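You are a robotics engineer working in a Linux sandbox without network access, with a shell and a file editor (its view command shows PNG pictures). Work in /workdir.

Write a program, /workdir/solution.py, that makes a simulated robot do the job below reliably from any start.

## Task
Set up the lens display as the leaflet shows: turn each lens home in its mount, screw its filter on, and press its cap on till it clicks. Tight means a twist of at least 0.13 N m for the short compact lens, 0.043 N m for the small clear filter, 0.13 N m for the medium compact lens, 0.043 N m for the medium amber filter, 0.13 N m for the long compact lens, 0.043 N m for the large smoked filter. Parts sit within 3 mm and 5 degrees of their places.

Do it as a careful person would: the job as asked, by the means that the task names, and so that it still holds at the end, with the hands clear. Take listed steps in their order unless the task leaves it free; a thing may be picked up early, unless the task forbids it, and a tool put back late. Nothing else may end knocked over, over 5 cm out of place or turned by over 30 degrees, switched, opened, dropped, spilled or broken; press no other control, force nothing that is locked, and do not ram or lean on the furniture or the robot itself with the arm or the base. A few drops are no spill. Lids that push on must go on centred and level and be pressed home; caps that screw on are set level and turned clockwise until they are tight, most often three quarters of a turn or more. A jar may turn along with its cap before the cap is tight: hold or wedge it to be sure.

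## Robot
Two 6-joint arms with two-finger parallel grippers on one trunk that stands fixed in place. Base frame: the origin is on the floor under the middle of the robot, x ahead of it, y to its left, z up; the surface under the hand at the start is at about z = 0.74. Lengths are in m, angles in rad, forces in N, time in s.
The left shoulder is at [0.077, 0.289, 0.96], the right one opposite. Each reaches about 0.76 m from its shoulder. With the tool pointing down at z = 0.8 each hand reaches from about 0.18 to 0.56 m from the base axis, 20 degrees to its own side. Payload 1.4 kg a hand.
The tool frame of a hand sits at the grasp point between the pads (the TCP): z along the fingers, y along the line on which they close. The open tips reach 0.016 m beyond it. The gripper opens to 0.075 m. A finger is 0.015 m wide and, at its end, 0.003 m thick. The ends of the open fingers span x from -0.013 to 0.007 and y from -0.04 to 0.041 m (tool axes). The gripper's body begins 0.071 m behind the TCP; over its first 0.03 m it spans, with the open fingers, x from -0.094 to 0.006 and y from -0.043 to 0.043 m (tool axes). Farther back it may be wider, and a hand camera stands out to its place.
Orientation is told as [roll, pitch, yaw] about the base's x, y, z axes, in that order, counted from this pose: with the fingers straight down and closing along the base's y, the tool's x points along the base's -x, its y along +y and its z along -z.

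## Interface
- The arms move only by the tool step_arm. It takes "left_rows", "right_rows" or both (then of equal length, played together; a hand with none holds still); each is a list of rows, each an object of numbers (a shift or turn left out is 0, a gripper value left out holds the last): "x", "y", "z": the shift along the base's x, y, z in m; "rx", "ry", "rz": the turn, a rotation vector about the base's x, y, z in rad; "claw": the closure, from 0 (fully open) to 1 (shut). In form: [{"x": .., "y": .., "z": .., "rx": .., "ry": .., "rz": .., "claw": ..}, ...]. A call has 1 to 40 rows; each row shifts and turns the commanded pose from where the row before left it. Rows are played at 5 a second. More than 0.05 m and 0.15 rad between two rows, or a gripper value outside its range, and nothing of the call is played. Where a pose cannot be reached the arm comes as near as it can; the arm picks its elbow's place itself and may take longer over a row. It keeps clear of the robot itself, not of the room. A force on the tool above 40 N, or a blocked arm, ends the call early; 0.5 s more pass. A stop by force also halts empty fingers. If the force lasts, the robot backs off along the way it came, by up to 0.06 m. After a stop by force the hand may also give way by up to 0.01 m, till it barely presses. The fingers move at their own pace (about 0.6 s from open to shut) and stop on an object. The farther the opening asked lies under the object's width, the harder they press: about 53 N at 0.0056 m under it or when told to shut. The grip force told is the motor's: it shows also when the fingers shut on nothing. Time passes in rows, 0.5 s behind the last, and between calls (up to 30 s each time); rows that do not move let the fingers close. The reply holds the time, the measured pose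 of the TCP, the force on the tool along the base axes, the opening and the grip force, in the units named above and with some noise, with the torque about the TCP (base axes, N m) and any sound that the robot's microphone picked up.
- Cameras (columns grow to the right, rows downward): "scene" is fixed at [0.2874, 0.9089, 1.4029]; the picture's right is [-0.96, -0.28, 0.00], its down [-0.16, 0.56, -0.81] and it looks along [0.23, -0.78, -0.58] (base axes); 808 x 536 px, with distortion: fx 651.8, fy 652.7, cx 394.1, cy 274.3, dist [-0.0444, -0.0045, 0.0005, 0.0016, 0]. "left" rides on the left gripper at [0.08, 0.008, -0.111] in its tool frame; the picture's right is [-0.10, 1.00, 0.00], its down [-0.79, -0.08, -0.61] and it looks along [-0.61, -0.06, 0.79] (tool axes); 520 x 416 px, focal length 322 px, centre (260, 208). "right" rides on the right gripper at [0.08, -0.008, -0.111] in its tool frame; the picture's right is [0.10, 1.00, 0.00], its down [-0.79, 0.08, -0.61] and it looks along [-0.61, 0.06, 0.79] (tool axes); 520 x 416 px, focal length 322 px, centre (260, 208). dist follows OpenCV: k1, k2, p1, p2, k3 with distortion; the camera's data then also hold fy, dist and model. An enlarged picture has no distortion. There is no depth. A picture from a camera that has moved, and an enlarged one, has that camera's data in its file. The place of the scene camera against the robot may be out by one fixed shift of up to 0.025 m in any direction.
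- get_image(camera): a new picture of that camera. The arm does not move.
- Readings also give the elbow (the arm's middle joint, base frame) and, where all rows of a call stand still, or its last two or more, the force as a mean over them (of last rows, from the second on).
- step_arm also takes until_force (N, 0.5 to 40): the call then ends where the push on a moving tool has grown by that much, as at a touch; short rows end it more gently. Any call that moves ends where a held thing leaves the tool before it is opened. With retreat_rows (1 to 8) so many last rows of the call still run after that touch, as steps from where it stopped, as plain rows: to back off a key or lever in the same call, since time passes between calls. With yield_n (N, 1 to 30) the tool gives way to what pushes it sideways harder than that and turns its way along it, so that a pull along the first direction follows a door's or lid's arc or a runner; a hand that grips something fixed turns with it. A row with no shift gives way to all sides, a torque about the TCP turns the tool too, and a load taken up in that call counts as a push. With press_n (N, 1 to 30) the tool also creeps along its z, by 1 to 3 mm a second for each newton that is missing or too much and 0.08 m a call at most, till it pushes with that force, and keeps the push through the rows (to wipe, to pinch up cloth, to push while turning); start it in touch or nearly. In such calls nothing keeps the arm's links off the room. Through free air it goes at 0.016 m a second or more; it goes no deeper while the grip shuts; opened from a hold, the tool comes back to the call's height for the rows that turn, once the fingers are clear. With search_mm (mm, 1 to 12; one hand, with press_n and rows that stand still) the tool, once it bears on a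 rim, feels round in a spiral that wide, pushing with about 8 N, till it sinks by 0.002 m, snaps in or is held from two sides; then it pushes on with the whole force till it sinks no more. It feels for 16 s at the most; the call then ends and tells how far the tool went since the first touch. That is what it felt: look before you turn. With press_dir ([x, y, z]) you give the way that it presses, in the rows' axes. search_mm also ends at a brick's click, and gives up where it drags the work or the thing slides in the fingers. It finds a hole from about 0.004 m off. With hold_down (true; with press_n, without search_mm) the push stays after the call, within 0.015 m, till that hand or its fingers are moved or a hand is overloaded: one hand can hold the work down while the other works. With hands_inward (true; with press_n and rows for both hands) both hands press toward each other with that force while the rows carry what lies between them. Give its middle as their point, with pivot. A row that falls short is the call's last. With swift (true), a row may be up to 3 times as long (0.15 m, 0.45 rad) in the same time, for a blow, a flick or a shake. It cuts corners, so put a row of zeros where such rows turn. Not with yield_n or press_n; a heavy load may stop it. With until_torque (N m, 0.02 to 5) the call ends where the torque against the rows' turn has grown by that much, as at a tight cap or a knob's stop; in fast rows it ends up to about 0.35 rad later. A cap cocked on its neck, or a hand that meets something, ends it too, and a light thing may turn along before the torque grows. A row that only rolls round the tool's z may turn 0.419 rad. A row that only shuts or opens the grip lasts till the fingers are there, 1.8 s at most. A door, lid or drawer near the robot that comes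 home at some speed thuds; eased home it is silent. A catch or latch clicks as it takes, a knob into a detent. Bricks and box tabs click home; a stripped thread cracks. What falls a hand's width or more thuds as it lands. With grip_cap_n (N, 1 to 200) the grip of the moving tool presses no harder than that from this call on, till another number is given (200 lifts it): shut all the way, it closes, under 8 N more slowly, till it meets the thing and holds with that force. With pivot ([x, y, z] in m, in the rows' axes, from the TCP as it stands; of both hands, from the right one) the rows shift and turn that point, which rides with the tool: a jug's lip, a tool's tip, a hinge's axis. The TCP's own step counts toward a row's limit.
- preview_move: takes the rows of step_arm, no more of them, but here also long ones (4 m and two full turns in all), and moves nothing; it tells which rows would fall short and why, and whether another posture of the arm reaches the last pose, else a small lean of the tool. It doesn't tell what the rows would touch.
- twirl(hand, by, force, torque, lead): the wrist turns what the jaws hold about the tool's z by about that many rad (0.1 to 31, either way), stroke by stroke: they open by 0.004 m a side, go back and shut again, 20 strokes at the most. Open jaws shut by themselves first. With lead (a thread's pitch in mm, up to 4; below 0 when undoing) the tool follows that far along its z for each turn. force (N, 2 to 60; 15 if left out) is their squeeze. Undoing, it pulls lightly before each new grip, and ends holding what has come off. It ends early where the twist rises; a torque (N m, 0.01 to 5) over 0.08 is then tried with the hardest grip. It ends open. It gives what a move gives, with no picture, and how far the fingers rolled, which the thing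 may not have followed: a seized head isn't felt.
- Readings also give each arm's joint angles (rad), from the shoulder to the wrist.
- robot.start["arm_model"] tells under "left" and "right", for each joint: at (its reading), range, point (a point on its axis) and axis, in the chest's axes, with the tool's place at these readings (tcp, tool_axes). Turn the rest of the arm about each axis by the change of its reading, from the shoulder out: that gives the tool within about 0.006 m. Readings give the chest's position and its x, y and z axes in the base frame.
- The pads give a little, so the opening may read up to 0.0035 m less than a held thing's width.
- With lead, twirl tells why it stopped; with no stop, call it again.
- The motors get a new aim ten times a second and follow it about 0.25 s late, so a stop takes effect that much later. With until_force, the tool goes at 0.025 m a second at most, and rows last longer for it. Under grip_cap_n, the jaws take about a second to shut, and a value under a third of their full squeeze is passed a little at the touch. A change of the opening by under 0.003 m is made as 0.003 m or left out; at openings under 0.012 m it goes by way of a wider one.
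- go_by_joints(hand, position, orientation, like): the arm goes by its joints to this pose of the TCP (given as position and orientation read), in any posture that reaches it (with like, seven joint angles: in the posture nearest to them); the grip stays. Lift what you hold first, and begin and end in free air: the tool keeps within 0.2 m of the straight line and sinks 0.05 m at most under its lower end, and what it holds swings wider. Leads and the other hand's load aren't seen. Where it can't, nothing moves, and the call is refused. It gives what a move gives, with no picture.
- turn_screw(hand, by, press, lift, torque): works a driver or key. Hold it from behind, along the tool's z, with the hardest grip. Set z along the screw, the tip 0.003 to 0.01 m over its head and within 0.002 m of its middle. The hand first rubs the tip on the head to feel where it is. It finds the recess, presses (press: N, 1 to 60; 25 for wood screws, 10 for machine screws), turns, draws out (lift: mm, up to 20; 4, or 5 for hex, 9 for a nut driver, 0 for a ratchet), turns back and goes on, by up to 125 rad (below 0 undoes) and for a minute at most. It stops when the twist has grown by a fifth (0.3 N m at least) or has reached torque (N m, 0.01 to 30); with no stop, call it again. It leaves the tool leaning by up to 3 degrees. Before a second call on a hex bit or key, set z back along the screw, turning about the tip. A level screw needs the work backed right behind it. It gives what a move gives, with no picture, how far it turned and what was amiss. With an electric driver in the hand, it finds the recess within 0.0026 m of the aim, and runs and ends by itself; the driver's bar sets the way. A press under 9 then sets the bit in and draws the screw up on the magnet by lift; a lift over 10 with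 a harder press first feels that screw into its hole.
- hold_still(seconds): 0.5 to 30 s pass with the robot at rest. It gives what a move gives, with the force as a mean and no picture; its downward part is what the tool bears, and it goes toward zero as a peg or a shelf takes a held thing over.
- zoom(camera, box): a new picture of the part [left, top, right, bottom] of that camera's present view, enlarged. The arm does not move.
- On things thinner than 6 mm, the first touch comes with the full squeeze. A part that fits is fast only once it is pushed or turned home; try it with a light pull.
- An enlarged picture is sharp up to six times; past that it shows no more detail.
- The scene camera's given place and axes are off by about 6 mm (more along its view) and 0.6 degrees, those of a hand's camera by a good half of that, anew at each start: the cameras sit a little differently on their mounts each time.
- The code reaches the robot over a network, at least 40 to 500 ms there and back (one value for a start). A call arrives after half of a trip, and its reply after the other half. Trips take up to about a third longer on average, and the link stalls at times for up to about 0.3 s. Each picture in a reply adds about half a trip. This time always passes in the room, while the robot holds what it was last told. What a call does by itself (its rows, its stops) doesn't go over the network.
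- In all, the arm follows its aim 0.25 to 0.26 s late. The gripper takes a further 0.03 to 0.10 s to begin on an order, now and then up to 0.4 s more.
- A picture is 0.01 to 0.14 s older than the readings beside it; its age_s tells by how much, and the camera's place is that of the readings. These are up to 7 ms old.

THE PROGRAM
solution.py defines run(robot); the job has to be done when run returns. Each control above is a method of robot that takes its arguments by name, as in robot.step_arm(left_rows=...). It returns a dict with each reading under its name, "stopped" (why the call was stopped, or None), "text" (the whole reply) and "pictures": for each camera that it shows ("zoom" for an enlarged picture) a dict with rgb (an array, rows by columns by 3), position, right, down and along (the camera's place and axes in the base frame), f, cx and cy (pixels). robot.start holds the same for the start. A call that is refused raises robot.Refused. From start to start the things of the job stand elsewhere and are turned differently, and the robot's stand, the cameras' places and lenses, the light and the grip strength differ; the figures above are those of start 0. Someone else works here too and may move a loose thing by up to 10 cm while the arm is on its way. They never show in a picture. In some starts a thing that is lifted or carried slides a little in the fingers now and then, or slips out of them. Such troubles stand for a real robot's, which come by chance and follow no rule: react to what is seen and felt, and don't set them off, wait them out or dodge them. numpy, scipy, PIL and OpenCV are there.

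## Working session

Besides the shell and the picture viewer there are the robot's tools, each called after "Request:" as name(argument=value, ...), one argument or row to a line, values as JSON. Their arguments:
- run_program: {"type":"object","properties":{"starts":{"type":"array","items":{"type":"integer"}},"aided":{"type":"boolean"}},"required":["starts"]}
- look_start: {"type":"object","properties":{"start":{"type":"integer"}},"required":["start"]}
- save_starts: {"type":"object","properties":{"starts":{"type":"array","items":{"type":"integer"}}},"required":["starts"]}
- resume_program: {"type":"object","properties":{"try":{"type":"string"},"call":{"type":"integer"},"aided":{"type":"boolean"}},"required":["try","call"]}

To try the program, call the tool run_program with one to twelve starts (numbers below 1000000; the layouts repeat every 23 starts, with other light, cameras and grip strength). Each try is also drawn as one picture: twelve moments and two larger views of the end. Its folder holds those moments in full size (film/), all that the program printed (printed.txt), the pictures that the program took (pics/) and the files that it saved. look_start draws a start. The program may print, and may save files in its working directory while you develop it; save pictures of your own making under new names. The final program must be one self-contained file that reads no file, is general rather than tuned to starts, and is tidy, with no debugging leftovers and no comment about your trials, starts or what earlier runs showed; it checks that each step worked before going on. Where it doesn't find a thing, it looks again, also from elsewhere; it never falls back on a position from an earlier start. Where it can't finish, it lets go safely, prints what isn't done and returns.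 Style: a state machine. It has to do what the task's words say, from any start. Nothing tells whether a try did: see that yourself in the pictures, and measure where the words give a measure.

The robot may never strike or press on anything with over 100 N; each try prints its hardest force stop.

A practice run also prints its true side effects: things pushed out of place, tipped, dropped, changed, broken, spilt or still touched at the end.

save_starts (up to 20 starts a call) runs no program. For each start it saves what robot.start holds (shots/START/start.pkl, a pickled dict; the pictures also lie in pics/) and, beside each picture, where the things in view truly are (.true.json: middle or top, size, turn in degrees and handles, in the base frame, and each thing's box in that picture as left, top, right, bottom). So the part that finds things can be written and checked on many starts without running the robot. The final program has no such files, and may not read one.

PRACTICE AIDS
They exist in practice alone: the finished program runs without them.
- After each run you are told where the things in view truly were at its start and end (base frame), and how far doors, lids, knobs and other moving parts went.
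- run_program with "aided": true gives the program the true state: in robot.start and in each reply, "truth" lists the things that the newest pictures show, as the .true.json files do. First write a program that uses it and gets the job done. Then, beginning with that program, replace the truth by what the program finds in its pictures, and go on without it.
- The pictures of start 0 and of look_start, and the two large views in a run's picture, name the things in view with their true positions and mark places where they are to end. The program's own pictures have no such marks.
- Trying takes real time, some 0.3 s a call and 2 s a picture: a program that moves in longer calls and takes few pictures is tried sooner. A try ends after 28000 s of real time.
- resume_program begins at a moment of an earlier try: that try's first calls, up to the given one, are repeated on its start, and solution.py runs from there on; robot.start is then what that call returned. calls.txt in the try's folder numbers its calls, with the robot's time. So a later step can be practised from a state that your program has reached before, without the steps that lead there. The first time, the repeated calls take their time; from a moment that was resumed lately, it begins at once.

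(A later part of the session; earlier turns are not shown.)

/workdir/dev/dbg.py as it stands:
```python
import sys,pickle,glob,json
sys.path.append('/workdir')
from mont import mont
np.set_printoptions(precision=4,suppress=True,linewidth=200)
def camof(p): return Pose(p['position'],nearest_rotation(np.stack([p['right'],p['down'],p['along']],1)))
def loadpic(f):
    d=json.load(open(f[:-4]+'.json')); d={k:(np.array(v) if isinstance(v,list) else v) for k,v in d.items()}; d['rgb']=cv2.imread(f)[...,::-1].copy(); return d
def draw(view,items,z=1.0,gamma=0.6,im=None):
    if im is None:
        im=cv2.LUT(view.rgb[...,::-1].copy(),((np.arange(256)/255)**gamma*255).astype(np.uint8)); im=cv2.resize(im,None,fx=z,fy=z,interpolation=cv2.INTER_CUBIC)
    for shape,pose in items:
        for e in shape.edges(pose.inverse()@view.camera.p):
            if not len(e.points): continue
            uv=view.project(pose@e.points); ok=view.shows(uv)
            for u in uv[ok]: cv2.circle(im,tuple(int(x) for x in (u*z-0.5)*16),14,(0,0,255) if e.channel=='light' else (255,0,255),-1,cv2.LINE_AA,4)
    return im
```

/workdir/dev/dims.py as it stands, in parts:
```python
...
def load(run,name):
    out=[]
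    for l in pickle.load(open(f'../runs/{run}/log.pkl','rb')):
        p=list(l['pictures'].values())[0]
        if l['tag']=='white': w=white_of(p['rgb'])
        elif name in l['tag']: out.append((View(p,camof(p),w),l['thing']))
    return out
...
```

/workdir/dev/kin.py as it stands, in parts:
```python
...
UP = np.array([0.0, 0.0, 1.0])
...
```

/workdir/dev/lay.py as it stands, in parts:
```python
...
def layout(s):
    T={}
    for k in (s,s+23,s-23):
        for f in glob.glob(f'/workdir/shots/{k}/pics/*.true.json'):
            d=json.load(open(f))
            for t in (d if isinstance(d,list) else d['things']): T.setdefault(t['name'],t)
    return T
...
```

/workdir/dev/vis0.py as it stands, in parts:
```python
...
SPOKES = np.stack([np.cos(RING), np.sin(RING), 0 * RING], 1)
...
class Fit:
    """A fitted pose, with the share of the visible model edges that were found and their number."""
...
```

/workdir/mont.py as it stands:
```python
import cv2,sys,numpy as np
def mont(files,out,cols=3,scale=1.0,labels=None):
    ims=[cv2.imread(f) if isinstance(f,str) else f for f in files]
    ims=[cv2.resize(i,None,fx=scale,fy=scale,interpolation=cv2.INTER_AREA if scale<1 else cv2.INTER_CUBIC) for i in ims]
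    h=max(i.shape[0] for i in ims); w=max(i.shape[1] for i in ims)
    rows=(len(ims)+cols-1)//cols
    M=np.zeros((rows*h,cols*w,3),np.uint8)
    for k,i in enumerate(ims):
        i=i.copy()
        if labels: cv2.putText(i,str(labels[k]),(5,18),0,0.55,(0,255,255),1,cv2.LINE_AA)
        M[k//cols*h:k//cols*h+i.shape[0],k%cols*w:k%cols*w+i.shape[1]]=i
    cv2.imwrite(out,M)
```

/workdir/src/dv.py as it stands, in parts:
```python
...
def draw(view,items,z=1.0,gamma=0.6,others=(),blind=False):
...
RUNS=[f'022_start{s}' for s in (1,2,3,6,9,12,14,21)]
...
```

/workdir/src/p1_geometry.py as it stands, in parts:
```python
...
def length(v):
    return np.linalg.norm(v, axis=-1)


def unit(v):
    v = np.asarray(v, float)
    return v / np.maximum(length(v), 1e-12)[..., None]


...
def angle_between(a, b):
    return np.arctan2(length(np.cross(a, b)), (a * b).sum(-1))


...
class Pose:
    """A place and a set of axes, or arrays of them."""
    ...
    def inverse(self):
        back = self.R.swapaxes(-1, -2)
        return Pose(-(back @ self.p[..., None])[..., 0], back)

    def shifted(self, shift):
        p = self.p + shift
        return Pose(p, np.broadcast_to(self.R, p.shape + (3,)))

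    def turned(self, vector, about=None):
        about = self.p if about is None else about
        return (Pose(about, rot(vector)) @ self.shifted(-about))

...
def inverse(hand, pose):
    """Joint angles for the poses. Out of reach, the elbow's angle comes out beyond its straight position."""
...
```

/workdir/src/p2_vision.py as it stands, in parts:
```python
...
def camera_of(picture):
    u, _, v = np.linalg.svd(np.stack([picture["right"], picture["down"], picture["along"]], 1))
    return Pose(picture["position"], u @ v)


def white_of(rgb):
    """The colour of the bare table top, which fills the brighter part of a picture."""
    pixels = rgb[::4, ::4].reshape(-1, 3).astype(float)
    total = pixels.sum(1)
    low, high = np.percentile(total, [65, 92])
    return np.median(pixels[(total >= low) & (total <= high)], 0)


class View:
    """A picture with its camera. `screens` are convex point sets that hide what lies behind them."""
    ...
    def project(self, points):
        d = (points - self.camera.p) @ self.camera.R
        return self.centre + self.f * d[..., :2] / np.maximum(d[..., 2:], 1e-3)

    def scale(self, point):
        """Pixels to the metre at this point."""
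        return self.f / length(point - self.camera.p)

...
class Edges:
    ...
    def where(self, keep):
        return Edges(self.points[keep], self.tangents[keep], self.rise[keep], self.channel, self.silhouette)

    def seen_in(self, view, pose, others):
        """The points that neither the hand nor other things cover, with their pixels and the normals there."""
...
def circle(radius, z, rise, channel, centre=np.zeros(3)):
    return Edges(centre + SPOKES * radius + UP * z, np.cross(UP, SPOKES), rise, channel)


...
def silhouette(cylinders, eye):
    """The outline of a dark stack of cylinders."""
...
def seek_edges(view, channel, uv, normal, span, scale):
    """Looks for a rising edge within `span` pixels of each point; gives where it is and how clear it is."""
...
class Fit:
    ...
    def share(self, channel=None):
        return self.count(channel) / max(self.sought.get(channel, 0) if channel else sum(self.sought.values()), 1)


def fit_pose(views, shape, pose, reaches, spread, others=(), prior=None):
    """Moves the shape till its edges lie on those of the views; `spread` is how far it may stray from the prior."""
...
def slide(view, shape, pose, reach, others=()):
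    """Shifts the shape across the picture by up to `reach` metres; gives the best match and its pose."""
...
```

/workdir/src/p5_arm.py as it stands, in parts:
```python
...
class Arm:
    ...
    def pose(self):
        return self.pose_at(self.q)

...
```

```bash
cd /workdir; cat src/p5_arm.py
```

```text
# ---------------------------------------------------------------------------------------------------------------
# One arm: its corrected readings, its camera and its moves
# ---------------------------------------------------------------------------------------------------------------

class Trouble(Exception):
    """A step did not work; the message says how."""


OPEN = 0.075
STIFFNESS = np.array([80, 80, 80, 10, 10, 10.0])
BACKLASH = np.array([0.17, 0.55, 0.25, 0.3, 0.25, 0.3]) * DEG
LIFT = np.array([0, -1, 0.25, 0.75, 0, 0])
BODY = np.concatenate([
    np.stack(grid([-0.088, -0.044, 0], [-0.04, 0, 0.04], [-0.077, -0.098], [0.007]), 1),
    [[0.08, 0, -0.111, 0.022], [0.045, 0, -0.125, 0.014], [0.01, 0, -0.135, 0.014],
     [-0.044, 0, -0.125, 0.036], [-0.044, 0, -0.17, 0.04]]])


def eased(count):
    """Fractions of a move that starts and ends gently."""
    return 0.5 - 0.5 * np.cos(np.arange(1, count + 1) * math.pi / count)


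def wrench(force=(0, 0, 0), torque=(0, 0, 0)):
    return np.concatenate([force, torque]).astype(float)


def wrist_sag(q):
    return np.multiply.outer(0.02 * np.sin(q[..., 1:4].sum(-1)), np.eye(6)[3])


class Arm:
    """Joint angles `q` are as the motors read them; poses are corrected by the calibration."""

    def __init__(self, robot, hand):
        self.robot, self.hand = robot, hand
        self.offsets, self.shift = np.zeros(6), np.zeros(3)
        self.held = self.hold = None
        self.note(robot.start)
        self.aim, self.load = self.q, wrench()
        picture = robot.start["pictures"][hand]
        self.given_mount = self.mount = forward(hand, self.q).inverse() @ camera_of(picture)
        self.white = white_of(picture["rgb"])
        self.lens = View(picture, Pose(), self.white)

    # Readings

    def note(self, reply):
        self.reply = reply
        roll, pitch, yaw = reply[self.hand + "_orientation"]
        axes = turn(UP, yaw) @ turn(Y, pitch) @ turn(X, roll) @ FINGERS_DOWN
        self.q = inverse(self.hand, Pose(reply[self.hand + "_position"], axes))
        self.gap = reply[self.hand + "_finger_gap"]

    def pose_at(self, q):
        return forward(self.hand, q + self.offsets + wrist_sag(q)).shifted(self.shift)

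    def joints(self, pose):
        q = inverse(self.hand, pose.shifted(-self.shift))
        return q - self.offsets - wrist_sag(q)

    @property
    def pose(self):
        return self.pose_at(self.q)

    def heading_to(self, point):
        return math.atan2(*(point - SHOULDER[self.hand])[1::-1])

    def room(self, q):
        """How far the nearest joint is from its stop; a nearly straight elbow counts as at its stop."""
        return np.minimum(q - JOINT_LOW - np.eye(6)[2] * 0.12, JOINT_HIGH - q).min(-1)

    def twist(self):
        """The torque of the last joint, clockwise about the way the fingers point."""
        return SIDE[self.hand] * STIFFNESS[5] * (self.aim - self.q)[5]

    # Pictures

    def view_of(self, picture, gap):
        tool = self.pose_at(inverse(self.hand, camera_of(picture) @ self.given_mount.inverse()))
        return View(picture, tool @ self.mount, self.white, [tool @ s for s in Fingers(gap).screens(0.0012)])

    def picture(self, box=None):
        if box is None:
            picture = self.robot.get_image(camera=self.hand)["pictures"][self.hand]
        else:
            picture = self.robot.zoom(camera=self.hand, box=box)["pictures"]["zoom"]
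        self.q = inverse(self.hand, camera_of(picture) @ self.given_mount.inverse())
        return picture

    def look(self, points=None, margin=0.0):
        """A view, enlarged round the points if there are any."""
        box = None
        if points is not None:
            box = box_round(self.lens, (self.pose @ self.mount).inverse() @ points, margin)
        return self.view_of(self.picture(box), self.gap)

    # Commands

    def sync(self):
        """Makes the commanded pose the measured one."""
        self.aim, self.load = self.q, wrench()
        pose = forward(self.hand, self.q)
        angles = Rotation.from_matrix(pose.R @ FINGERS_DOWN).as_euler("xyz")
        self.note(self.robot.go_by_joints(hand=self.hand, position=pose.p.tolist(), orientation=angles.tolist()))

    def send(self, aims, gap=None, **options):
        """Plays joint aims as rows. Gives the reason if the robot stopped early."""
        poses = forward(self.hand, np.array([self.aim, *aims]))
        rows = []
        for step in poses[:-1].gap_to(poses[1:]):
            count = int(max(length(step[:3]) / 0.049, length(step[3:]) / 0.149)) + 1
            rows += [dict(zip(("x", "y", "z", "rx", "ry", "rz"), (step / count).tolist())) for _ in range(count)]
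        if gap is not None:
            rows[0]["claw"] = float(np.clip(1 - gap / OPEN, 0, 1))
        for first in range(0, len(rows), 40):
            self.note(self.robot.step_arm(**{self.hand + "_rows": rows[first:first + 40]}, **options))
            if self.reply["stopped"]:
                self.aim, self.load = self.q, wrench()
                return self.reply["stopped"]
        self.aim = np.array(aims[-1])
        return None

    def give(self, q, load):
        """How far the soft joints must be led to exert this wrench."""
        return (jacobian(self.hand, q).swapaxes(-1, -2) @ load[..., None])[..., 0] / STIFFNESS

    def play(self, path, load=None, **options):
        """Follows joint angles, leading each joint by its backlash and by what the load needs."""
        load = wrench() if load is None else load
        if self.held is not None and not self.held.seated:
            load = load + wrench(UP * self.held.weight)
        side = np.clip((self.aim - self.q - self.give(self.q, self.load)) / BACKLASH, -1, 1)
        ramp = np.minimum(np.arange(1, len(path) + 1) / min(3, len(path)), 1)[:, None]
        aims = path + self.give(path, self.load + (load - self.load) * ramp)
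        for aim, step in zip(aims, np.diff([self.q, *path], axis=0)):
            side = np.clip(side + step / 0.002, -1, 1)
            aim += BACKLASH * side
        self.load = load
        return self.send(aims, **options)

    def follow(self, poses, load=None, **options):
        path = self.joints(poses)
        if self.room(path).min() < min(self.room(self.q), 0) - 0.04:
            raise Trouble(f"the way is beyond the {self.hand} arm's reach")
        return self.play(path, load, **options)

    def line(self, goal, pace=0.015, load=None, **options):
        """A straight move of about `pace` metres a row."""
        start = self.pose
        step = start.gap_to(goal)
        count = int(max(length(step[:3]) / pace, length(step[3:]) / 0.07)) + 1
        return self.follow(start.moved(eased(count)[:, None] * step), load, **options)

    def nudge(self, goal):
        """One correction towards the goal that leaves alone the joints whose move would hardly matter."""
        lead, error = self.aim - self.q, self.pose.gap_to(goal)
        steady = self.give(self.q, self.load)
        weights = np.array([1, 1, 0.7, 0.05, 0.05, 0.02])
        damping = np.array([0.12, 0.08, 0.05, 0.015, 0.015, 0.02]) * (1 if length(error[:3]) < 0.0025 else 0.1)
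        J = jacobian(self.hand, self.q) * weights[:, None]
        step = np.linalg.solve(J.T @ J + np.diag(damping ** 2), J.T @ (error * weights))
        step *= np.abs(step) * length(J.T) > 0.00025
        way = np.sign(step)
        lead = np.where(way != 0, steady + way * np.maximum(way * (lead - steady), BACKLASH), lead)
        count = int(length(error[:3]) / 0.004) + 1
        return self.send([self.q + lead + step * (k + 1) / count for k in range(count)])

    def settle(self, goal, across=0.0006, height=0.0008, tries=8):
        """Corrects till the hand is at the goal; tells how far off it remains."""
        for _ in range(tries):
            error = goal.p - self.pose.p
            if length(error[:2]) < across and abs(error[2]) < height:
                break
            if self.nudge(goal.shifted(UP * (-0.3 * error[2] if error[2] < -0.003 else 0))):
                raise Trouble("the hand met something")
        return length(goal.p - self.pose.p)

    def press(self, load, rows=2, at=None):
        """Exerts a wrench where the hand is, or at the given pose."""
        q = self.q if at is None else self.joints(at)
        before, self.load = self.load, load
        return self.send([q + self.give(q, before + (load - before) * (k + 1) / rows) for k in range(rows)])

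    def set_gap(self, gap, squeeze=None):
        options = {} if squeeze is None else {"grip_cap_n": squeeze}
        self.send([self.aim], gap, **options)

    # Keeping clear

    def clearances(self, tools, gap, obstacles, carried=None):
        """Least distances of the fingers and of the rest of the hand from each obstacle."""
        thin = Fingers(gap).points() if carried is None else np.concatenate([Fingers(gap).points(), carried])
        fingers, body = tools @ thin, tools @ BODY[:, :3]
        return (np.stack([thing.distance(fingers).min(-1) for thing in obstacles], -1),
                np.stack([(thing.distance(body) - BODY[:, 3]).min(-1) for thing in obstacles], -1))

    def travel(self, goal, obstacles, gap=None):
        """Goes to a pose by the joints, in as flat an arch as clears the obstacles."""
        end = self.joints(goal)
        if self.room(end) < -0.04:
            raise Trouble(f"a place is beyond the {self.hand} arm's reach")
        s = np.linspace(0, 1, 41)[:, None]
        arch = np.sin(np.minimum(np.minimum(s, 1 - s) / 0.35, 1) * math.pi / 2)
        lifts = np.array([0, 0.05, 0.1, 0.16, 0.24, 0.34, 0.46, 0.6])
        paths = self.q + s * (end - self.q) + lifts[:, None, None] * arch * LIFT
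        paths[..., 3] = np.minimum(paths[..., 3], max(JOINT_HIGH[3] - 0.05, self.q[3], end[3]))
        tools = self.pose_at(paths)
        carried = None if self.held is None else self.hold @ self.held.hull()
        clear = np.minimum(*self.clearances(tools, max(self.gap, gap or 0), obstacles, carried))
        from_start, from_end = (length(tools.p[0] - tools.p[0, k])[:, None] for k in (0, -1))
        wanted = np.minimum(0.035, np.minimum(clear[0, 0] + 0.25 * from_start, clear[0, -1] + 0.25 * from_end))
        best = (np.maximum(wanted - 0.003 - clear, 0).max((1, 2)) + 0.01 * lifts).argmin()
        steps = tools[best, :-1].gap_to(tools[best, 1:])
        time = np.cumsum([0, *np.maximum(length(steps[:, :3]) / 0.028, length(steps[:, 3:]) / 0.085)])
        moments = eased(int(time[-1]) + 2) * time[-1]
        if self.play(np.stack([np.interp(moments, time, q) for q in paths[best].T], 1), gap=gap):
            raise Trouble(f"the {self.hand} arm was stopped on its way")


def box_round(view, points, margin):
    """A box of the picture's shape round the pixels of the points, with a margin in metres."""
    uv = view.project(points)
    low, high = uv.min(0), uv.max(0)
    size = high - low + 2 * margin * view.scale(points.mean(0))
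    size = view.size * np.clip((size / view.size).max(), 1 / 6, 1)
    corner = np.clip((low + high - size) / 2, 0, view.size - size)
    return [int(round(value)) for value in (*corner, *(corner + size))]


def calibrate_camera(arm, pictures):
    """Finds where the camera sits, from pictures of the open fingers."""
    fingers = Fingers(OPEN)
    views = [View(picture, arm.given_mount, arm.white) for picture in pictures]
    guesses = [slide(view, fingers, Pose(arm.given_mount.axis * depth), 0.008)[1]
               for view in views for depth in (-0.008, 0, 0.008)]
    spread = (0.005, 0.005, 0.005, 0.002, 0.002, 0.002)
    fit = max((fit_pose(views, fingers, guess, (0.002, 0.001, 0.0006), spread, prior=Pose()) for guess in guesses),
              key=Fit.count)
    if fit.share() < 0.5:
        raise Trouble(f"the {arm.hand} camera does not show the fingers")
    arm.mount = fit.pose.inverse() @ arm.given_mount


def calibrate_joints(arms, rail, sights):
    """Finds the offsets of the arms' readings, and the rail's place, from sights of the rail in many postures.

    A sight is an arm, its joint readings, the rail's pose in its tool frame and that pose's covariance.
    """
    spread = np.array([*np.array([0.8, 0.6, 0.6, 2, 1.3, 2.2]) * DEG, 0.01, 0.01, 0.01, 0.005, 0.005, 0.005])
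    mounts, guess = [arm.mount for arm in arms], rail.pose
    weights = [np.linalg.cholesky(np.linalg.inv(covariance)).T for *_, covariance in sights]

    def errors(x):
        rail.pose = Pose([guess.p[0] + x[-3], guess.p[1] + x[-2], TABLE], turn(UP, x[-1]) @ guess.R)
        parts = []
        for arm, mount, own in zip(arms, mounts, x[:-3].reshape(-1, 12)):
            arm.offsets, arm.shift, arm.mount = own[:6], own[6:9], Pose(R=rot(own[9:])) @ mount
            parts.append(own / spread)
            mine = [(sight, weight) for sight, weight in zip(sights, weights) if sight[0] is arm]
            for (_, q, seen, _), weight in mine:
                tool = arm.pose_at(q)
                parts.append(weight @ (tool @ Pose(R=rot(own[9:])) @ seen).gap_to(rail.pose))
                parts.append((tool.p - forward(arm.hand, q).p) / (0.008 * math.sqrt(len(mine))))
        return np.concatenate(parts)

    errors(least_squares(errors, np.zeros(12 * len(arms) + 3), loss="soft_l1", f_scale=2, x_scale=0.01).x)
```

```bash
cd /workdir; cat dev/dims.py; cat dev/lay.py; cat src/t8.py; cat dev/e17.py
```

```text
exec(open('kin.py').read()+open('vis0.py').read()+open('dbg.py').read())
def band_edges(R,b0,b1,colour,eye):
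    out=[]
    for z,up in ((b0,-1),(b1,1)):
        P,T=circle(R,z); keep=(unit(eye-P)*SPOKES).sum(1)>0.12
        out.append(Edges(P,T,np.tile(UP*up,(len(P),1)),colour).where(keep))
    return out
class Lens:
    def __init__(s,colour,r,z): s.colour=colour; s.r=np.array(r); s.z=np.array(z)
    @property
    def cylinders(s):
        r,z=s.r,s.z; return [(r[0],z[1],z[0]),(r[1],z[2],z[1]),(r[2],z[3],z[2]),(r[3],z[4],z[3])]
    def edges(s,eye): return [Edges(*outline(s.cylinders,eye),'light',on_dark=False)]+band_edges(s.r[1],s.z[1],s.z[2],s.colour,eye)
def load(run,name):
    out=[]
    for l in pickle.load(open(f'../runs/{run}/log.pkl','rb')):
        p=list(l['pictures'].values())[0]
        if l['tag']=='white': w=white_of(p['rgb'])
        elif name in l['tag']: out.append((View(p,camof(p),w),l['thing']))
    return out
def solve(items,shape,sr,sz,its=6):
    r0,z0=shape.r.copy(),shape.z.copy(); nr=len(r0); n=nr+len(z0)
    for it in range(its):
        H=np.zeros((n,n)); g=np.zeros(n); sh=[]
        for c in items:
            v=c['v']; f=fit_pose([v],shape,c['pose'],(0.0015,0.0008),spread=c['spread'],prior=c['prior']); c['pose']=pose=f.pose; sh.append(f.share)
            A=np.zeros((n+6,n+6)); b=np.zeros(n+6)
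            for e in shape.edges(pose.inverse()@v.camera.p):
                hit=seek_edges(v,pose,e,0.001,())
                if hit is None: continue
                P,uv,nn,w,sc=hit; res=lambda Q,T=pose:((uv-v.project(T@Q))*nn).sum(1); e0=res(P); rad=np.hypot(P[:,0],P[:,1]); J=[]
                for r in shape.r: J.append((res(P+1e-5*(np.abs(rad-r)<1e-8)[:,None]*P*[1,1,0]/rad[:,None])-e0)/1e-5)
                for z in shape.z: J.append((res(P+1e-5*(np.abs(P[:,2]-z)<1e-8)[:,None]*UP)-e0)/1e-5)
                for k in range(3): J.append((res(P,pose.shifted(np.eye(3)[k]*1e-5))-e0)/1e-5)
                for k in range(3): J.append((res(P,pose.turned(np.eye(3)[k]*1e-5))-e0)/1e-5)
                J=np.array(J).T; w=w/(1+(e0/(0.0003*sc))**2)**2; A+=(J*w[:,None]).T@J; b+=J.T@(w*e0)
            A[n:,n:]+=np.diag(1/np.array(c['spread'])**2); S=A[:n,n:]@np.linalg.inv(A[n:,n:]); H+=A[:n,:n]-S@A[n:,:n]; g+=b[:n]-S@b[n:]
        sg=np.r_[sr,sz]; d=-np.linalg.solve(H+np.diag(1/sg**2),g+np.r_[shape.r-r0,shape.z-z0]/sg**2); shape.r=shape.r+d[:nr]; shape.z=shape.z+d[nr:]
    print((shape.r*1000).round(2),(shape.z*1000).round(2),np.round(sh,2))
def lens_guess(v,shape,H):
    t=v.tint(shape.colour); n,lab,st,cen=cv2.connectedComponentsWithStats((t>0.5).astype(np.uint8)); k=1+np.argmax(st[1:,4]/(1+(np.linalg.norm(cen[1:]-v.centre*0-v.size/2,axis=1)/200)**4)); best=None; R=shape.r[1]
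    for axis in [UP]+list(SPOKES[::3]):
        F=frame_along(axis); P,_=circle(R,-0.0045); P=P@F.T; N=SPOKES@F.T; base=TABLE+(H if axis[2] else R); ray=v.rays(cen[k]+0.5); w=np.clip(-N@ray,0,1)*np.linalg.norm(np.cross(np.cross(axis,N),ray),axis=1); m=(P*w[:,None]).sum(0)/w.sum()
        pose=Pose(v.at_height(cen[k]+0.5,base+m[2])-m,F); sc=(v.sample(t,v.project(P+pose.p))*w).sum()/w.sum()-np.clip(v.sample(v.maps['light'],v.project(pose@np.r_[circle(R*0.8,-H*0.7)[0],circle(R*0.8,-0.001)[0]])),0.4,1).mean()*2
        if best is None or sc>best[0]: best=(sc,pose)
    return best[1]
if __name__=='__main__':
  ims=[]
  for name,col,R,H,k1,runs in(('short','yellow',.025,.04,.018,('011_start11','011_start13')),('medium com','green',.027,.054,.024,('011_start13',)),('long','blue',.029,.078,.036,('011_start13',))):
    S=Lens(col,[R-.001,R-0.0002,R-.0004,R-.0012],[0,-.002,-.007,-k1,-H+.009]); items=[]
    for v,t in sum((load(r,name) for r in runs),[]):
        sp=(.02,.02,.02,.2,.2,.2); g=lens_guess(v,S,H); f=fit_pose([v],S,g,(0.008,0.005,0.003,0.002),spread=sp); items.append(dict(v=v,pose=f.pose,prior=f.pose,spread=sp))
    solve(items,S,[.001,1e-6,.001,.001],[1e-6,.001,.001,.003,.003])
    ims+=[draw(c['v'],[(S,c['pose'])],1.0) for c in items[:8:2]]
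  mont(ims,'../v/a.png',4,0.8)
import json,numpy as np,glob,pickle
def layout(s):
    T={}
    for k in (s,s+23,s-23):
        for f in glob.glob(f'/workdir/shots/{k}/pics/*.true.json'):
            d=json.load(open(f))
            for t in (d if isinstance(d,list) else d['things']): T.setdefault(t['name'],t)
    return T
if __name__=='__main__':
  for s in range(23):
    T=layout(s); r=T['lens display rail']; a=np.radians(r['yaw']); c=np.array(r['centre'][:2]); ex=np.array([np.cos(a),np.sin(a)]); ey=np.array([-ex[1],ex[0]])
    M=[c+k*0.0929*ex+0.0088*ey for k in(-1,0,1)]; dl=lambda p:int(100*np.hypot(p[0]-0.06,p[1]-0.3)+.5); dr=lambda p:int(100*np.hypot(p[0]-0.06,p[1]+0.3)+.5)
    print(s,r['centre'][:2],int(r['yaw']),'M',[f'{dl(m)}/{dr(m)}' for m in M],'lens',[f"{dl(T[n]['centre'])}/{dr(T[n]['centre'])}t{T[n]['tilt']}" for n in T if 'compact' in n],'discs R',sorted(dr(T[n]['centre']) for n in T if 'cap' in n or ('filter' in n and 'board' not in n)))
from dv import *
ims=[];lab=[]
for run in ('011_start11','011_start13'):
    L=pickle.load(open(f'../runs/{run}/log.pkl','rb'))
    for l in L:
        if 'filter' in l['tag'] or 'cap' in l['tag']:
            p=list(l['pictures'].values())[0]; ims.append(cv2.LUT(p['rgb'][...,::-1].copy(),((np.arange(256)/255)**0.55*255).astype(np.uint8))); lab.append(l['tag']+' f%d'%p['f'])
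print(lab)
k=np.linspace(0,len(ims)-1,8).astype(int); mont([ims[i] for i in k],'../v/a.png',4,0.92,[lab[i] for i in k])
CAM={h:np.array([0.08,-0.008*SIDE[h],-0.111]) for h in SIDE}
def lookpose(h,pt,dist,tilt,roll=0,off=0.38):
    pt=np.array(pt); az=math.atan2(pt[1]+0.3*SIDE[h],pt[0]-0.06); R=Rz(az+roll)@Ry(-tilt)@DOWN_AXES; d=R@[-math.sin(off),0,math.cos(off)]
    return Pose(pt-d*dist-R@CAM[h],R)
def okpose(h,t,z=0.85):
    q=ik(h,t.p,t.R); return q is not None and (q>LOW+0.08).all() and (q<HIGH-0.08).all() and q[2]>0.6 and t.p[2]>z and (t@CAM[h])[2]>z
def choose(h,pt,dist,tilt,roll,z=0.85):
    C=[(abs(t-tilt)+abs(r-roll)*0.4+abs(d-dist)*4,d,t,r) for d in (dist,dist+0.03,dist+0.06,dist-0.03) for t in np.arange(-0.4,0.9,0.1) for r in roll+np.arange(-0.6,0.61,0.2)]
    for _,d,t,r in sorted(C):
        T=lookpose(h,pt,d,t,r)
        if okpose(h,T,z): return T
def surveypose(h,az,r=0.24,z=0.98,tilt=-0.07): return Pose([0.06+r*math.cos(az),-0.3*SIDE[h]+r*math.sin(az),z],down(az,tilt))
SURVEY={'left':(-0.6,0.35),'right':(0.1,0.75)}
def run(robot):
    A={h:X(robot,h,np.zeros(6)) for h in SIDE}; T={}
    def pic(a,tag,box=None):
        r=robot.zoom(camera=a.h,box=[int(x) for x in box]) if box is not None else robot.get_image(camera=a.h); LOG.append(dict(tag=tag,hand=a.h,pictures=r['pictures'],truth=r.get('truth'),read={k:v for k,v in a.r.items() if k not in ('pictures','truth')}))
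        for t in r.get('truth') or []: T[t['name']]=t
    def zoom(a,tag,pt,rad):
        p=[l for l in LOG if l.get('hand')==a.h and a.h in l['pictures']][-1]['pictures'][a.h]; d=np.array(pt)-p['position']; z=d@p['along']; u,v=260+322*d@p['right']/z,208+322*d@p['down']/z; w=min(322*rad/z,208)
        u=np.clip(u,w*1.25,520-w*1.25); v=np.clip(v,w,416-w); pic(a,tag,[u-w*1.25,v-w,u+w*1.25,v+w])
    park={h:Pose([0.24,-0.5*SIDE[h],0.97],down(-0.6*SIDE[h])) for h in SIDE}
    A['right'].joint(park['right'])
    for h in SIDE:
        a=A[h]
        for az in SURVEY[h]:
            a.joint(surveypose(h,az),claw=0); pic(a,'survey'); pic(a,'fingers',[110,110,410,350])
            if h=='left' and az>0 or h=='right' and az<0.5: a.claw(0.65); pic(a,'fingers',[150,140,370,316])
        c=np.array(T['lens display rail']['centre'])
        for dist,tilt,roll in ((0.28,-0.2,0.9),(0.3,0.4,0),(0.28,-0.2,-0.9),(0.33,0.1,0.4)):
            t=choose(h,c,dist,tilt,roll)
            if t is not None: a.joint(t,claw=0); pic(a,'rail')
        for n in list(T):
            if (h=='left' and 'compact' in n) or (h=='right' and n in ('small clear filter','medium amber filter','large pinch cap','filter board')):
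                t=choose(h,T[n]['centre'],0.2 if 'board' not in n else 0.28,0.1,0,0.83)
                if t is not None: a.joint(t); pic(a,'near '+n); zoom(a,'zoom '+n,T[n]['centre'],0.06 if 'board' not in n else 0.12)
                a.joint(Pose(*fk(h,a.q()+[0,-0.25,0,0.1,0,0])))
        a.joint(park[h])
    r=robot.zoom(camera='scene',box=[0,0,808,536]); LOG.append(dict(tag='scene',pictures=r['pictures'],truth=r.get('truth')))
    dump()
```

View /workdir/start0/pics/000_scene.png

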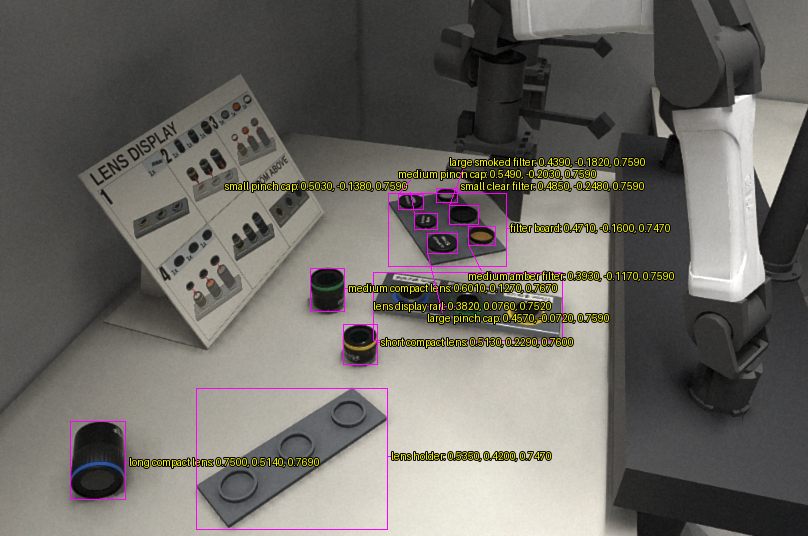

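```bash
cd /workdir/src; cat > t9.py <<'E'
from dv import *
ims=[];lab=[]
for run in RUNS[:6]:
    L=pickle.load(open(f'../runs/{run}/log.pkl','rb'))
    for l in L:
        if l['tag'].startswith('zoom') and ('filter' in l['tag'] or 'cap' in l['tag']) and 'board' not in l['tag']:
            p=list(l['pictures'].values())[0]; ims.append(cv2.LUT(p['rgb'][...,::-1].copy(),((np.arange(256)/255)**0.55*255).astype(np.uint8))); lab.append(l['tag']+' f%d'%p['f'])
print(len(ims))
mont(ims[:9],'../v/a.png',3,0.95,lab[:9])
E
python t9.py; python - <<'E'
import sys; sys.path.append('/workdir/dev')
from lay import layout
T=layout(0)
for k,t in T.items(): print(k,{a:b for a,b in t.items() if a not in('name','box')})
E
```

```text
18
lens display rail {'centre': [0.382, 0.076, 0.752], 'size': [0.29, 0.094, 0.024], 'yaw': 2.0, 'tilt': 0, 'foot_top_z': [0.74, 0.764]}
short compact lens {'centre': [0.513, 0.229, 0.76], 'size': [0.05, 0.05, 0.04], 'yaw': 151.0, 'tilt': 0, 'foot_top_z': [0.74, 0.78]}
small clear filter {'centre': [0.485, -0.248, 0.759], 'size': [0.042, 0.042, 0.01], 'yaw': -85.0, 'tilt': 0, 'foot_top_z': [0.754, 0.764]}
small pinch cap {'centre': [0.503, -0.138, 0.759], 'size': [0.042, 0.042, 0.009], 'yaw': -80.0, 'tilt': 0, 'foot_top_z': [0.754, 0.763]}
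medium compact lens {'centre': [0.601, 0.127, 0.767], 'size': [0.054, 0.054, 0.054], 'yaw': -83.0, 'tilt': 0, 'foot_top_z': [0.74, 0.794]}
medium amber filter {'centre': [0.393, -0.117, 0.759], 'size': [0.049, 0.049, 0.01], 'yaw': -65.0, 'tilt': 0, 'foot_top_z': [0.754, 0.763]}
medium pinch cap {'centre': [0.549, -0.203, 0.759], 'size': [0.049, 0.049, 0.009], 'yaw': -66.0, 'tilt': 0, 'foot_top_z': [0.754, 0.763]}
long compact lens {'centre': [0.75, 0.514, 0.769], 'size': [0.058, 0.058, 0.078], 'yaw': -56.0, 'tilt': 90, 'foot_top_z': [0.74, 0.798]}
large smoked filter {'centre': [0.439, -0.182, 0.759], 'size': [0.055, 0.055, 0.01], 'yaw': -45.0, 'tilt': 0, 'foot_top_z': [0.754, 0.763]}
large pinch cap {'centre': [0.457, -0.072, 0.759], 'size': [0.055, 0.055, 0.009], 'yaw': -52.0, 'tilt': 0, 'foot_top_z': [0.754, 0.763]}
filter board {'centre': [0.471, -0.16, 0.747], 'size': [0.232, 0.148, 0.014], 'yaw': -55.0, 'tilt': 0, 'foot_top_z': [0.74, 0.754]}
lens holder {'centre': [0.535, 0.42, 0.747], 'size': [0.24, 0.072, 0.015], 'yaw': -122.0, 'tilt': 0, 'foot_top_z': [0.74, 0.755]}
```

View /workdir/v/a.png

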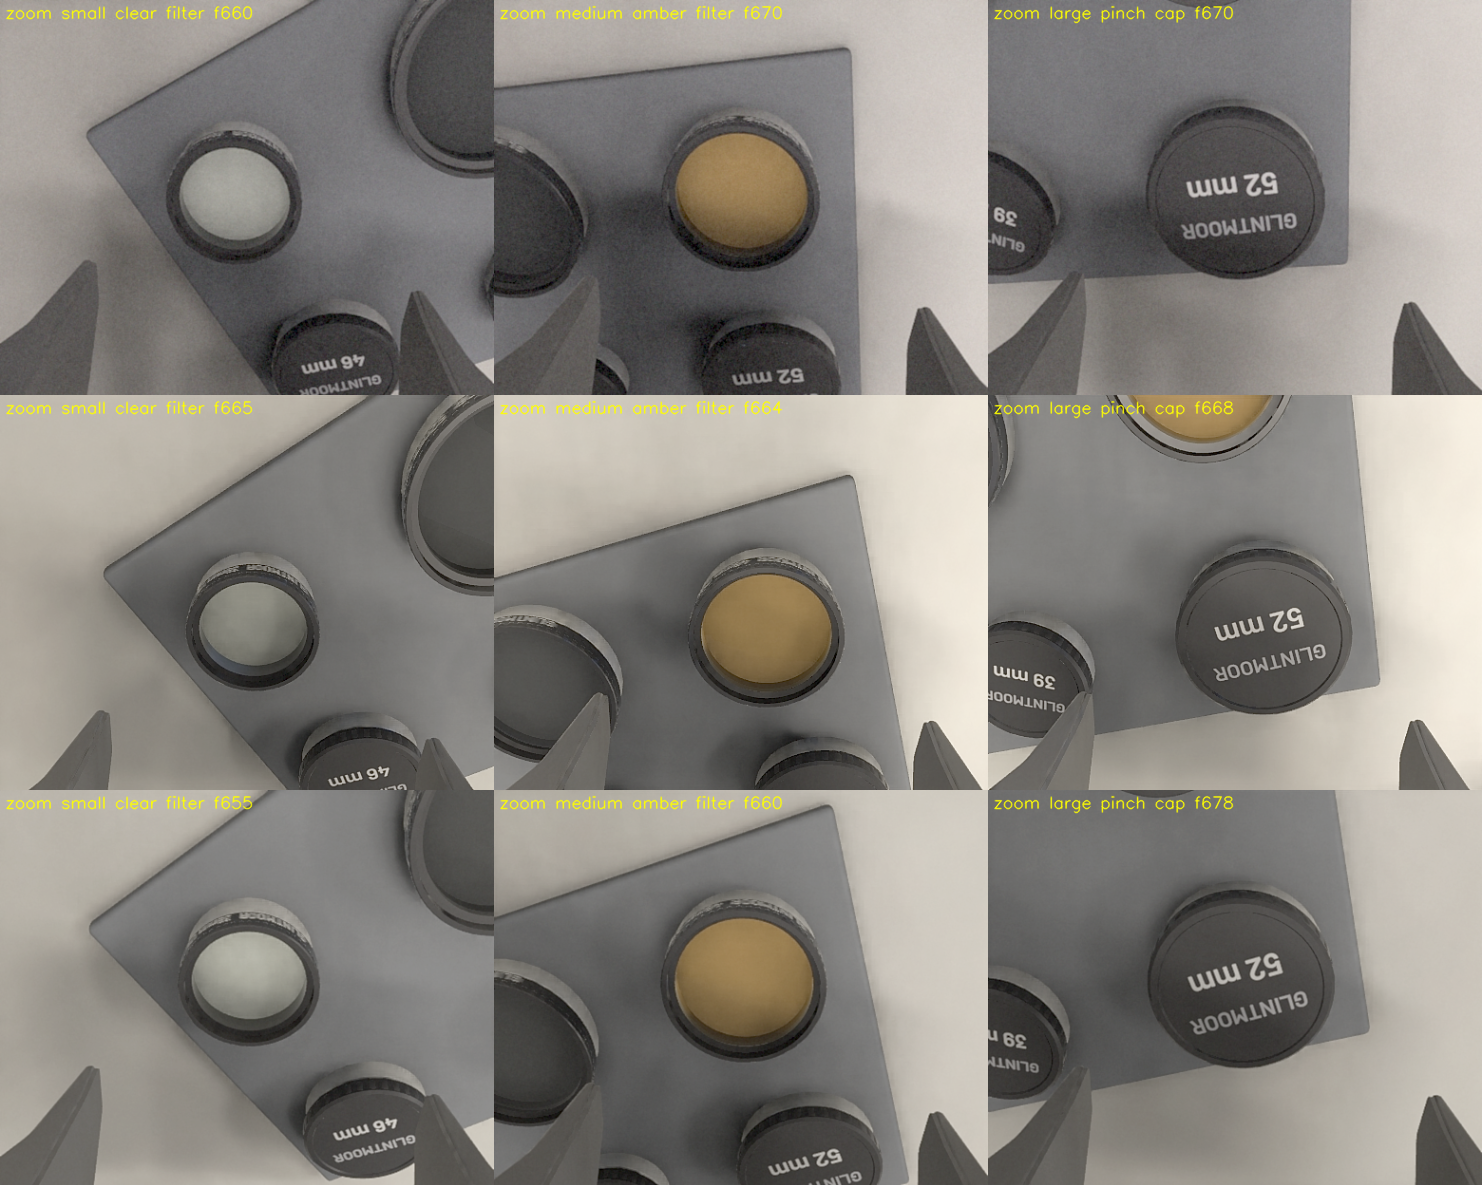

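```bash
cd /workdir/src; python t8.py
```

```text
['small clear filter f1110', 'small clear filter f1107', 'small clear filter f1166', 'small clear filter f1024', 'small pinch cap f1185', 'small pinch cap f1096', 'small pinch cap f1048', 'small pinch cap f1102', 'medium amber filter f1120', 'medium amber filter f1144', 'medium amber filter f1093', 'medium amber filter f969', 'medium pinch cap f1097', 'medium pinch cap f1078', 'medium pinch cap f1182', 'medium pinch cap f1059', 'large smoked filter f1019', 'large smoked filter f1070', 'large smoked filter f1025', 'large smoked filter f1046', 'large pinch cap f989', 'large pinch cap f1193', 'large pinch cap f1029', 'large pinch cap f995', 'small clear filter f1028', 'small clear filter f990', 'small clear filter f1060', 'small clear filter f1023', 'small pinch cap f1020', 'small pinch cap f1202', 'small pinch cap f1151', 'small pinch cap f1058', 'medium amber filter f1043', 'medium amber filter f1029', 'medium amber filter f1075', 'medium amber filter f1185', 'medium pinch cap f1169', 'medium pinch cap f1068', 'medium pinch cap f1140', 'medium pinch cap f1044', 'large smoked filter f988', 'large smoked filter f1057', 'large smoked filter f1180', 'large smoked filter f1129', 'large pinch cap f1201', 'large pinch cap f1177', 'large pinch cap f1164', 'large pinch cap f1088']
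```

View /workdir/v/a.png

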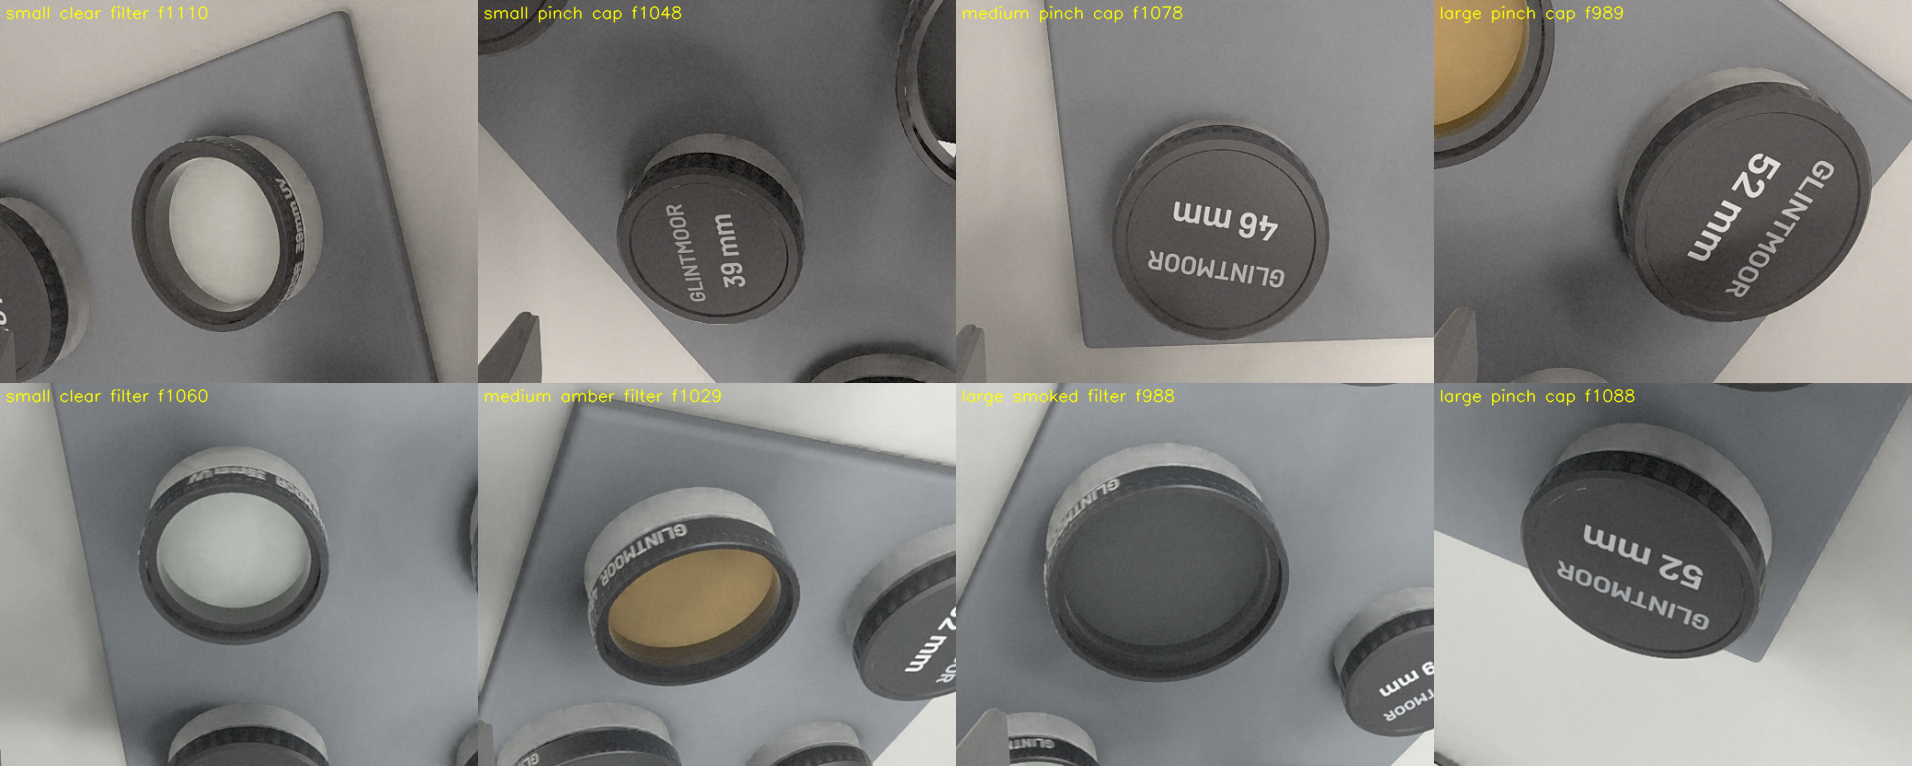

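```bash
cd /workdir/src; cat > dims2.py <<'E'
from dv import *
def window(circles,eye,channel):
    out=[]
    for r,z in circles:
        e=circle(r,z,-SPOKES,channel); keep=np.ones(len(SPOKES),bool)
        for r2,z2 in circles:
            if z2!=z:
                P=eye+(e.points-eye)*(z2-eye[2])/(z-eye[2]); keep&=length(P[:,:2])<r2-0.0001
        out.append(e.where(keep))
    return out
class F:
    def __init__(s,R,ch): s.r=np.array([R,R-0.0022,R-0.0036,R-0.0038]); s.z=np.array([0,-0.007,-0.003,-0.0094]); s.ch=ch
    def edges(s,eye):
        e=[silhouette([(s.r[0],s.z[1],s.z[0])],eye)]
        return e+(window([(s.r[1],0),(s.r[2],s.z[2]),(s.r[3],s.z[3])],eye,s.ch) if s.ch else [])
class C:
    def __init__(s,R): s.r=np.array([R,R-0.001]); s.z=np.array([0,-0.006,-0.0012])
    def edges(s,eye): return [silhouette([(s.r[0],s.z[1],s.z[2]),(s.r[1],s.z[2],0)],eye)]
def solve(items,shape,sr,sz,its=6):
    r0,z0=shape.r.copy(),shape.z.copy(); nr=len(r0); n=nr+len(z0); sp=np.array((.02,.02,.02,.05,.05,.2))
    for it in range(its):
        H=np.zeros((n,n)); g=np.zeros(n); sh=[]
        for c in items:
            v=c['v']; f=fit_pose([v],shape,c['pose'],(0.0012,0.0008),sp,prior=c['prior']); c['pose']=pose=f.pose; sh.append(f.share())
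            A=np.zeros((n+6,n+6)); b=np.zeros(n+6); sc=v.scale(pose.p)
            for e in shape.edges(pose.inverse()@v.camera.p):
                P,uv,nn=e.seen_in(v,pose,())
                if not len(P): continue
                uv,w=seek_edges(v,e.channel,uv,nn,0.001*sc,sc); res=lambda Q,T=pose:((uv-v.project(T@Q))*nn).sum(1); e0=res(P); rad=np.hypot(P[:,0],P[:,1]); J=[]
                for r in shape.r: J.append((res(P+1e-5*(np.abs(rad-r)<1e-8)[:,None]*P*[1,1,0]/rad[:,None])-e0)/1e-5)
                for z in shape.z: J.append((res(P+1e-5*(np.abs(P[:,2]-z)<1e-8)[:,None]*UP)-e0)/1e-5)
                for k in range(3): J.append((res(P,pose.shifted(np.eye(3)[k]*1e-5))-e0)/1e-5)
                for k in range(3): J.append((res(P,pose.turned(np.eye(3)[k]*1e-5))-e0)/1e-5)
                J=np.array(J).T; w=w/(1+(e0/(0.0003*sc))**2)**2; A+=(J*w[:,None]).T@J; b+=J.T@(w*e0)
            A[n:,n:]+=np.diag(1/sp**2); S=A[:n,n:]@np.linalg.inv(A[n:,n:]); H+=A[:n,:n]-S@A[n:,:n]; g+=b[:n]-S@b[n:]
        sg=np.r_[sr,sz]; d=-np.linalg.solve(H+np.diag(1/sg**2),g+np.r_[shape.r-r0,shape.z-z0]/sg**2); shape.r=shape.r+d[:nr]; shape.z=shape.z+d[nr:]
    print(((shape.r-shape.r[0])*1000).round(2),(shape.z*1000).round(2),np.round(sh,2),[round(float(angle_between(c['pose'].axis,UP))/DEG,1) for c in items])
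ims=[]
for name,S in (('small clear',F(.0208,'light')),('medium amber',F(.0243,'amber')),('large smoked',F(.0273,None)),('small pinch',C(.0208)),('medium pinch',C(.0243)),('large pinch',C(.0273))):
    items=[]
    for run in ('011_start11','011_start13'):
        for l in pickle.load(open(f'../runs/{run}/log.pkl','rb')):
            p=list(l['pictures'].values())[0]
            if l['tag']=='white': w=white_of(p['rgb'])
            elif name in l['tag']:
                v=View(p,camera_of(p),w); c=np.array(l['thing']['centre'])+[0,0,0.0046]
                G=[fit_pose([v],S,slide(v,S,Pose(c+unit(c-v.camera.p)*d),0.025)[1],(0.003,0.002,0.001),(.02,.02,.02,.05,.05,.2)) for d in (-0.01,0,0.01)]; f=max(G,key=Fit.count)
                items.append(dict(v=v,pose=f.pose,prior=Pose(f.pose.p)))
    print(name); 
    if isinstance(S,F): solve(items,S,[1e-6,.001,.001,.001],[1e-6,.001,.001,.001])
    else: solve(items,S,[1e-6,.0005],[1e-6,.001,.0005])
    ims+=[draw(c['v'],[(S,c['pose'])],1.0) for c in items[0:8:7]]
mont(ims,'../v/a.png',4,0.9)
E
time python dims2.py
```

```text
small clear
[ 0.   -1.84 -3.72 -3.67] [ 0.   -7.37 -3.29 -9.48] [0.92 0.85 0.7  0.89 0.92 0.95 0.94 0.88] [4.7, 3.5, 3.2, 3.5, 2.0, 3.6, 3.1, 2.3]
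medium amber
[ 0.   -1.58 -3.71 -3.62] [ 0.   -7.66 -3.72 -9.49] [0.94 0.57 0.92 0.93 0.86 0.96 0.9  0.91] [3.2, 2.4, 4.9, 4.2, 3.1, 1.3, 3.9, 2.5]
large smoked
[ 0.  -2.2 -3.6 -3.8] [-0.   -6.99 -3.   -9.4 ] [0.94 0.73 0.92 0.4  0.95 0.94 0.76 0.92] [4.1, 2.0, 3.8, 0.3, 2.5, 2.8, 3.0, 3.6]
small pinch
[ 0. -0.] [-0.   -5.12 -0.01] [0.88 0.87 0.96 0.57 0.93 0.98 0.98 0.99] [5.1, 3.2, 4.4, 0.8, 2.3, 4.6, 3.5, 2.9]
medium pinch
[ 0.   -0.01] [-0.   -5.04 -0.02] [0.92 0.95 0.98 0.96 0.98 0.98 0.92 0.98] [5.1, 4.1, 4.3, 3.9, 2.7, 3.3, 1.0, 4.1]
large pinch
[0.   0.01] [-0.   -5.25  0.  ] [0.96 0.9  0.87 0.97 0.97 0.96 0.97 0.94] [4.8, 5.2, 6.2, 4.1, 3.5, 2.1, 3.9, 0.7]
real	0m4.497s
user	0m4.491s
sys	0m0.153s
```

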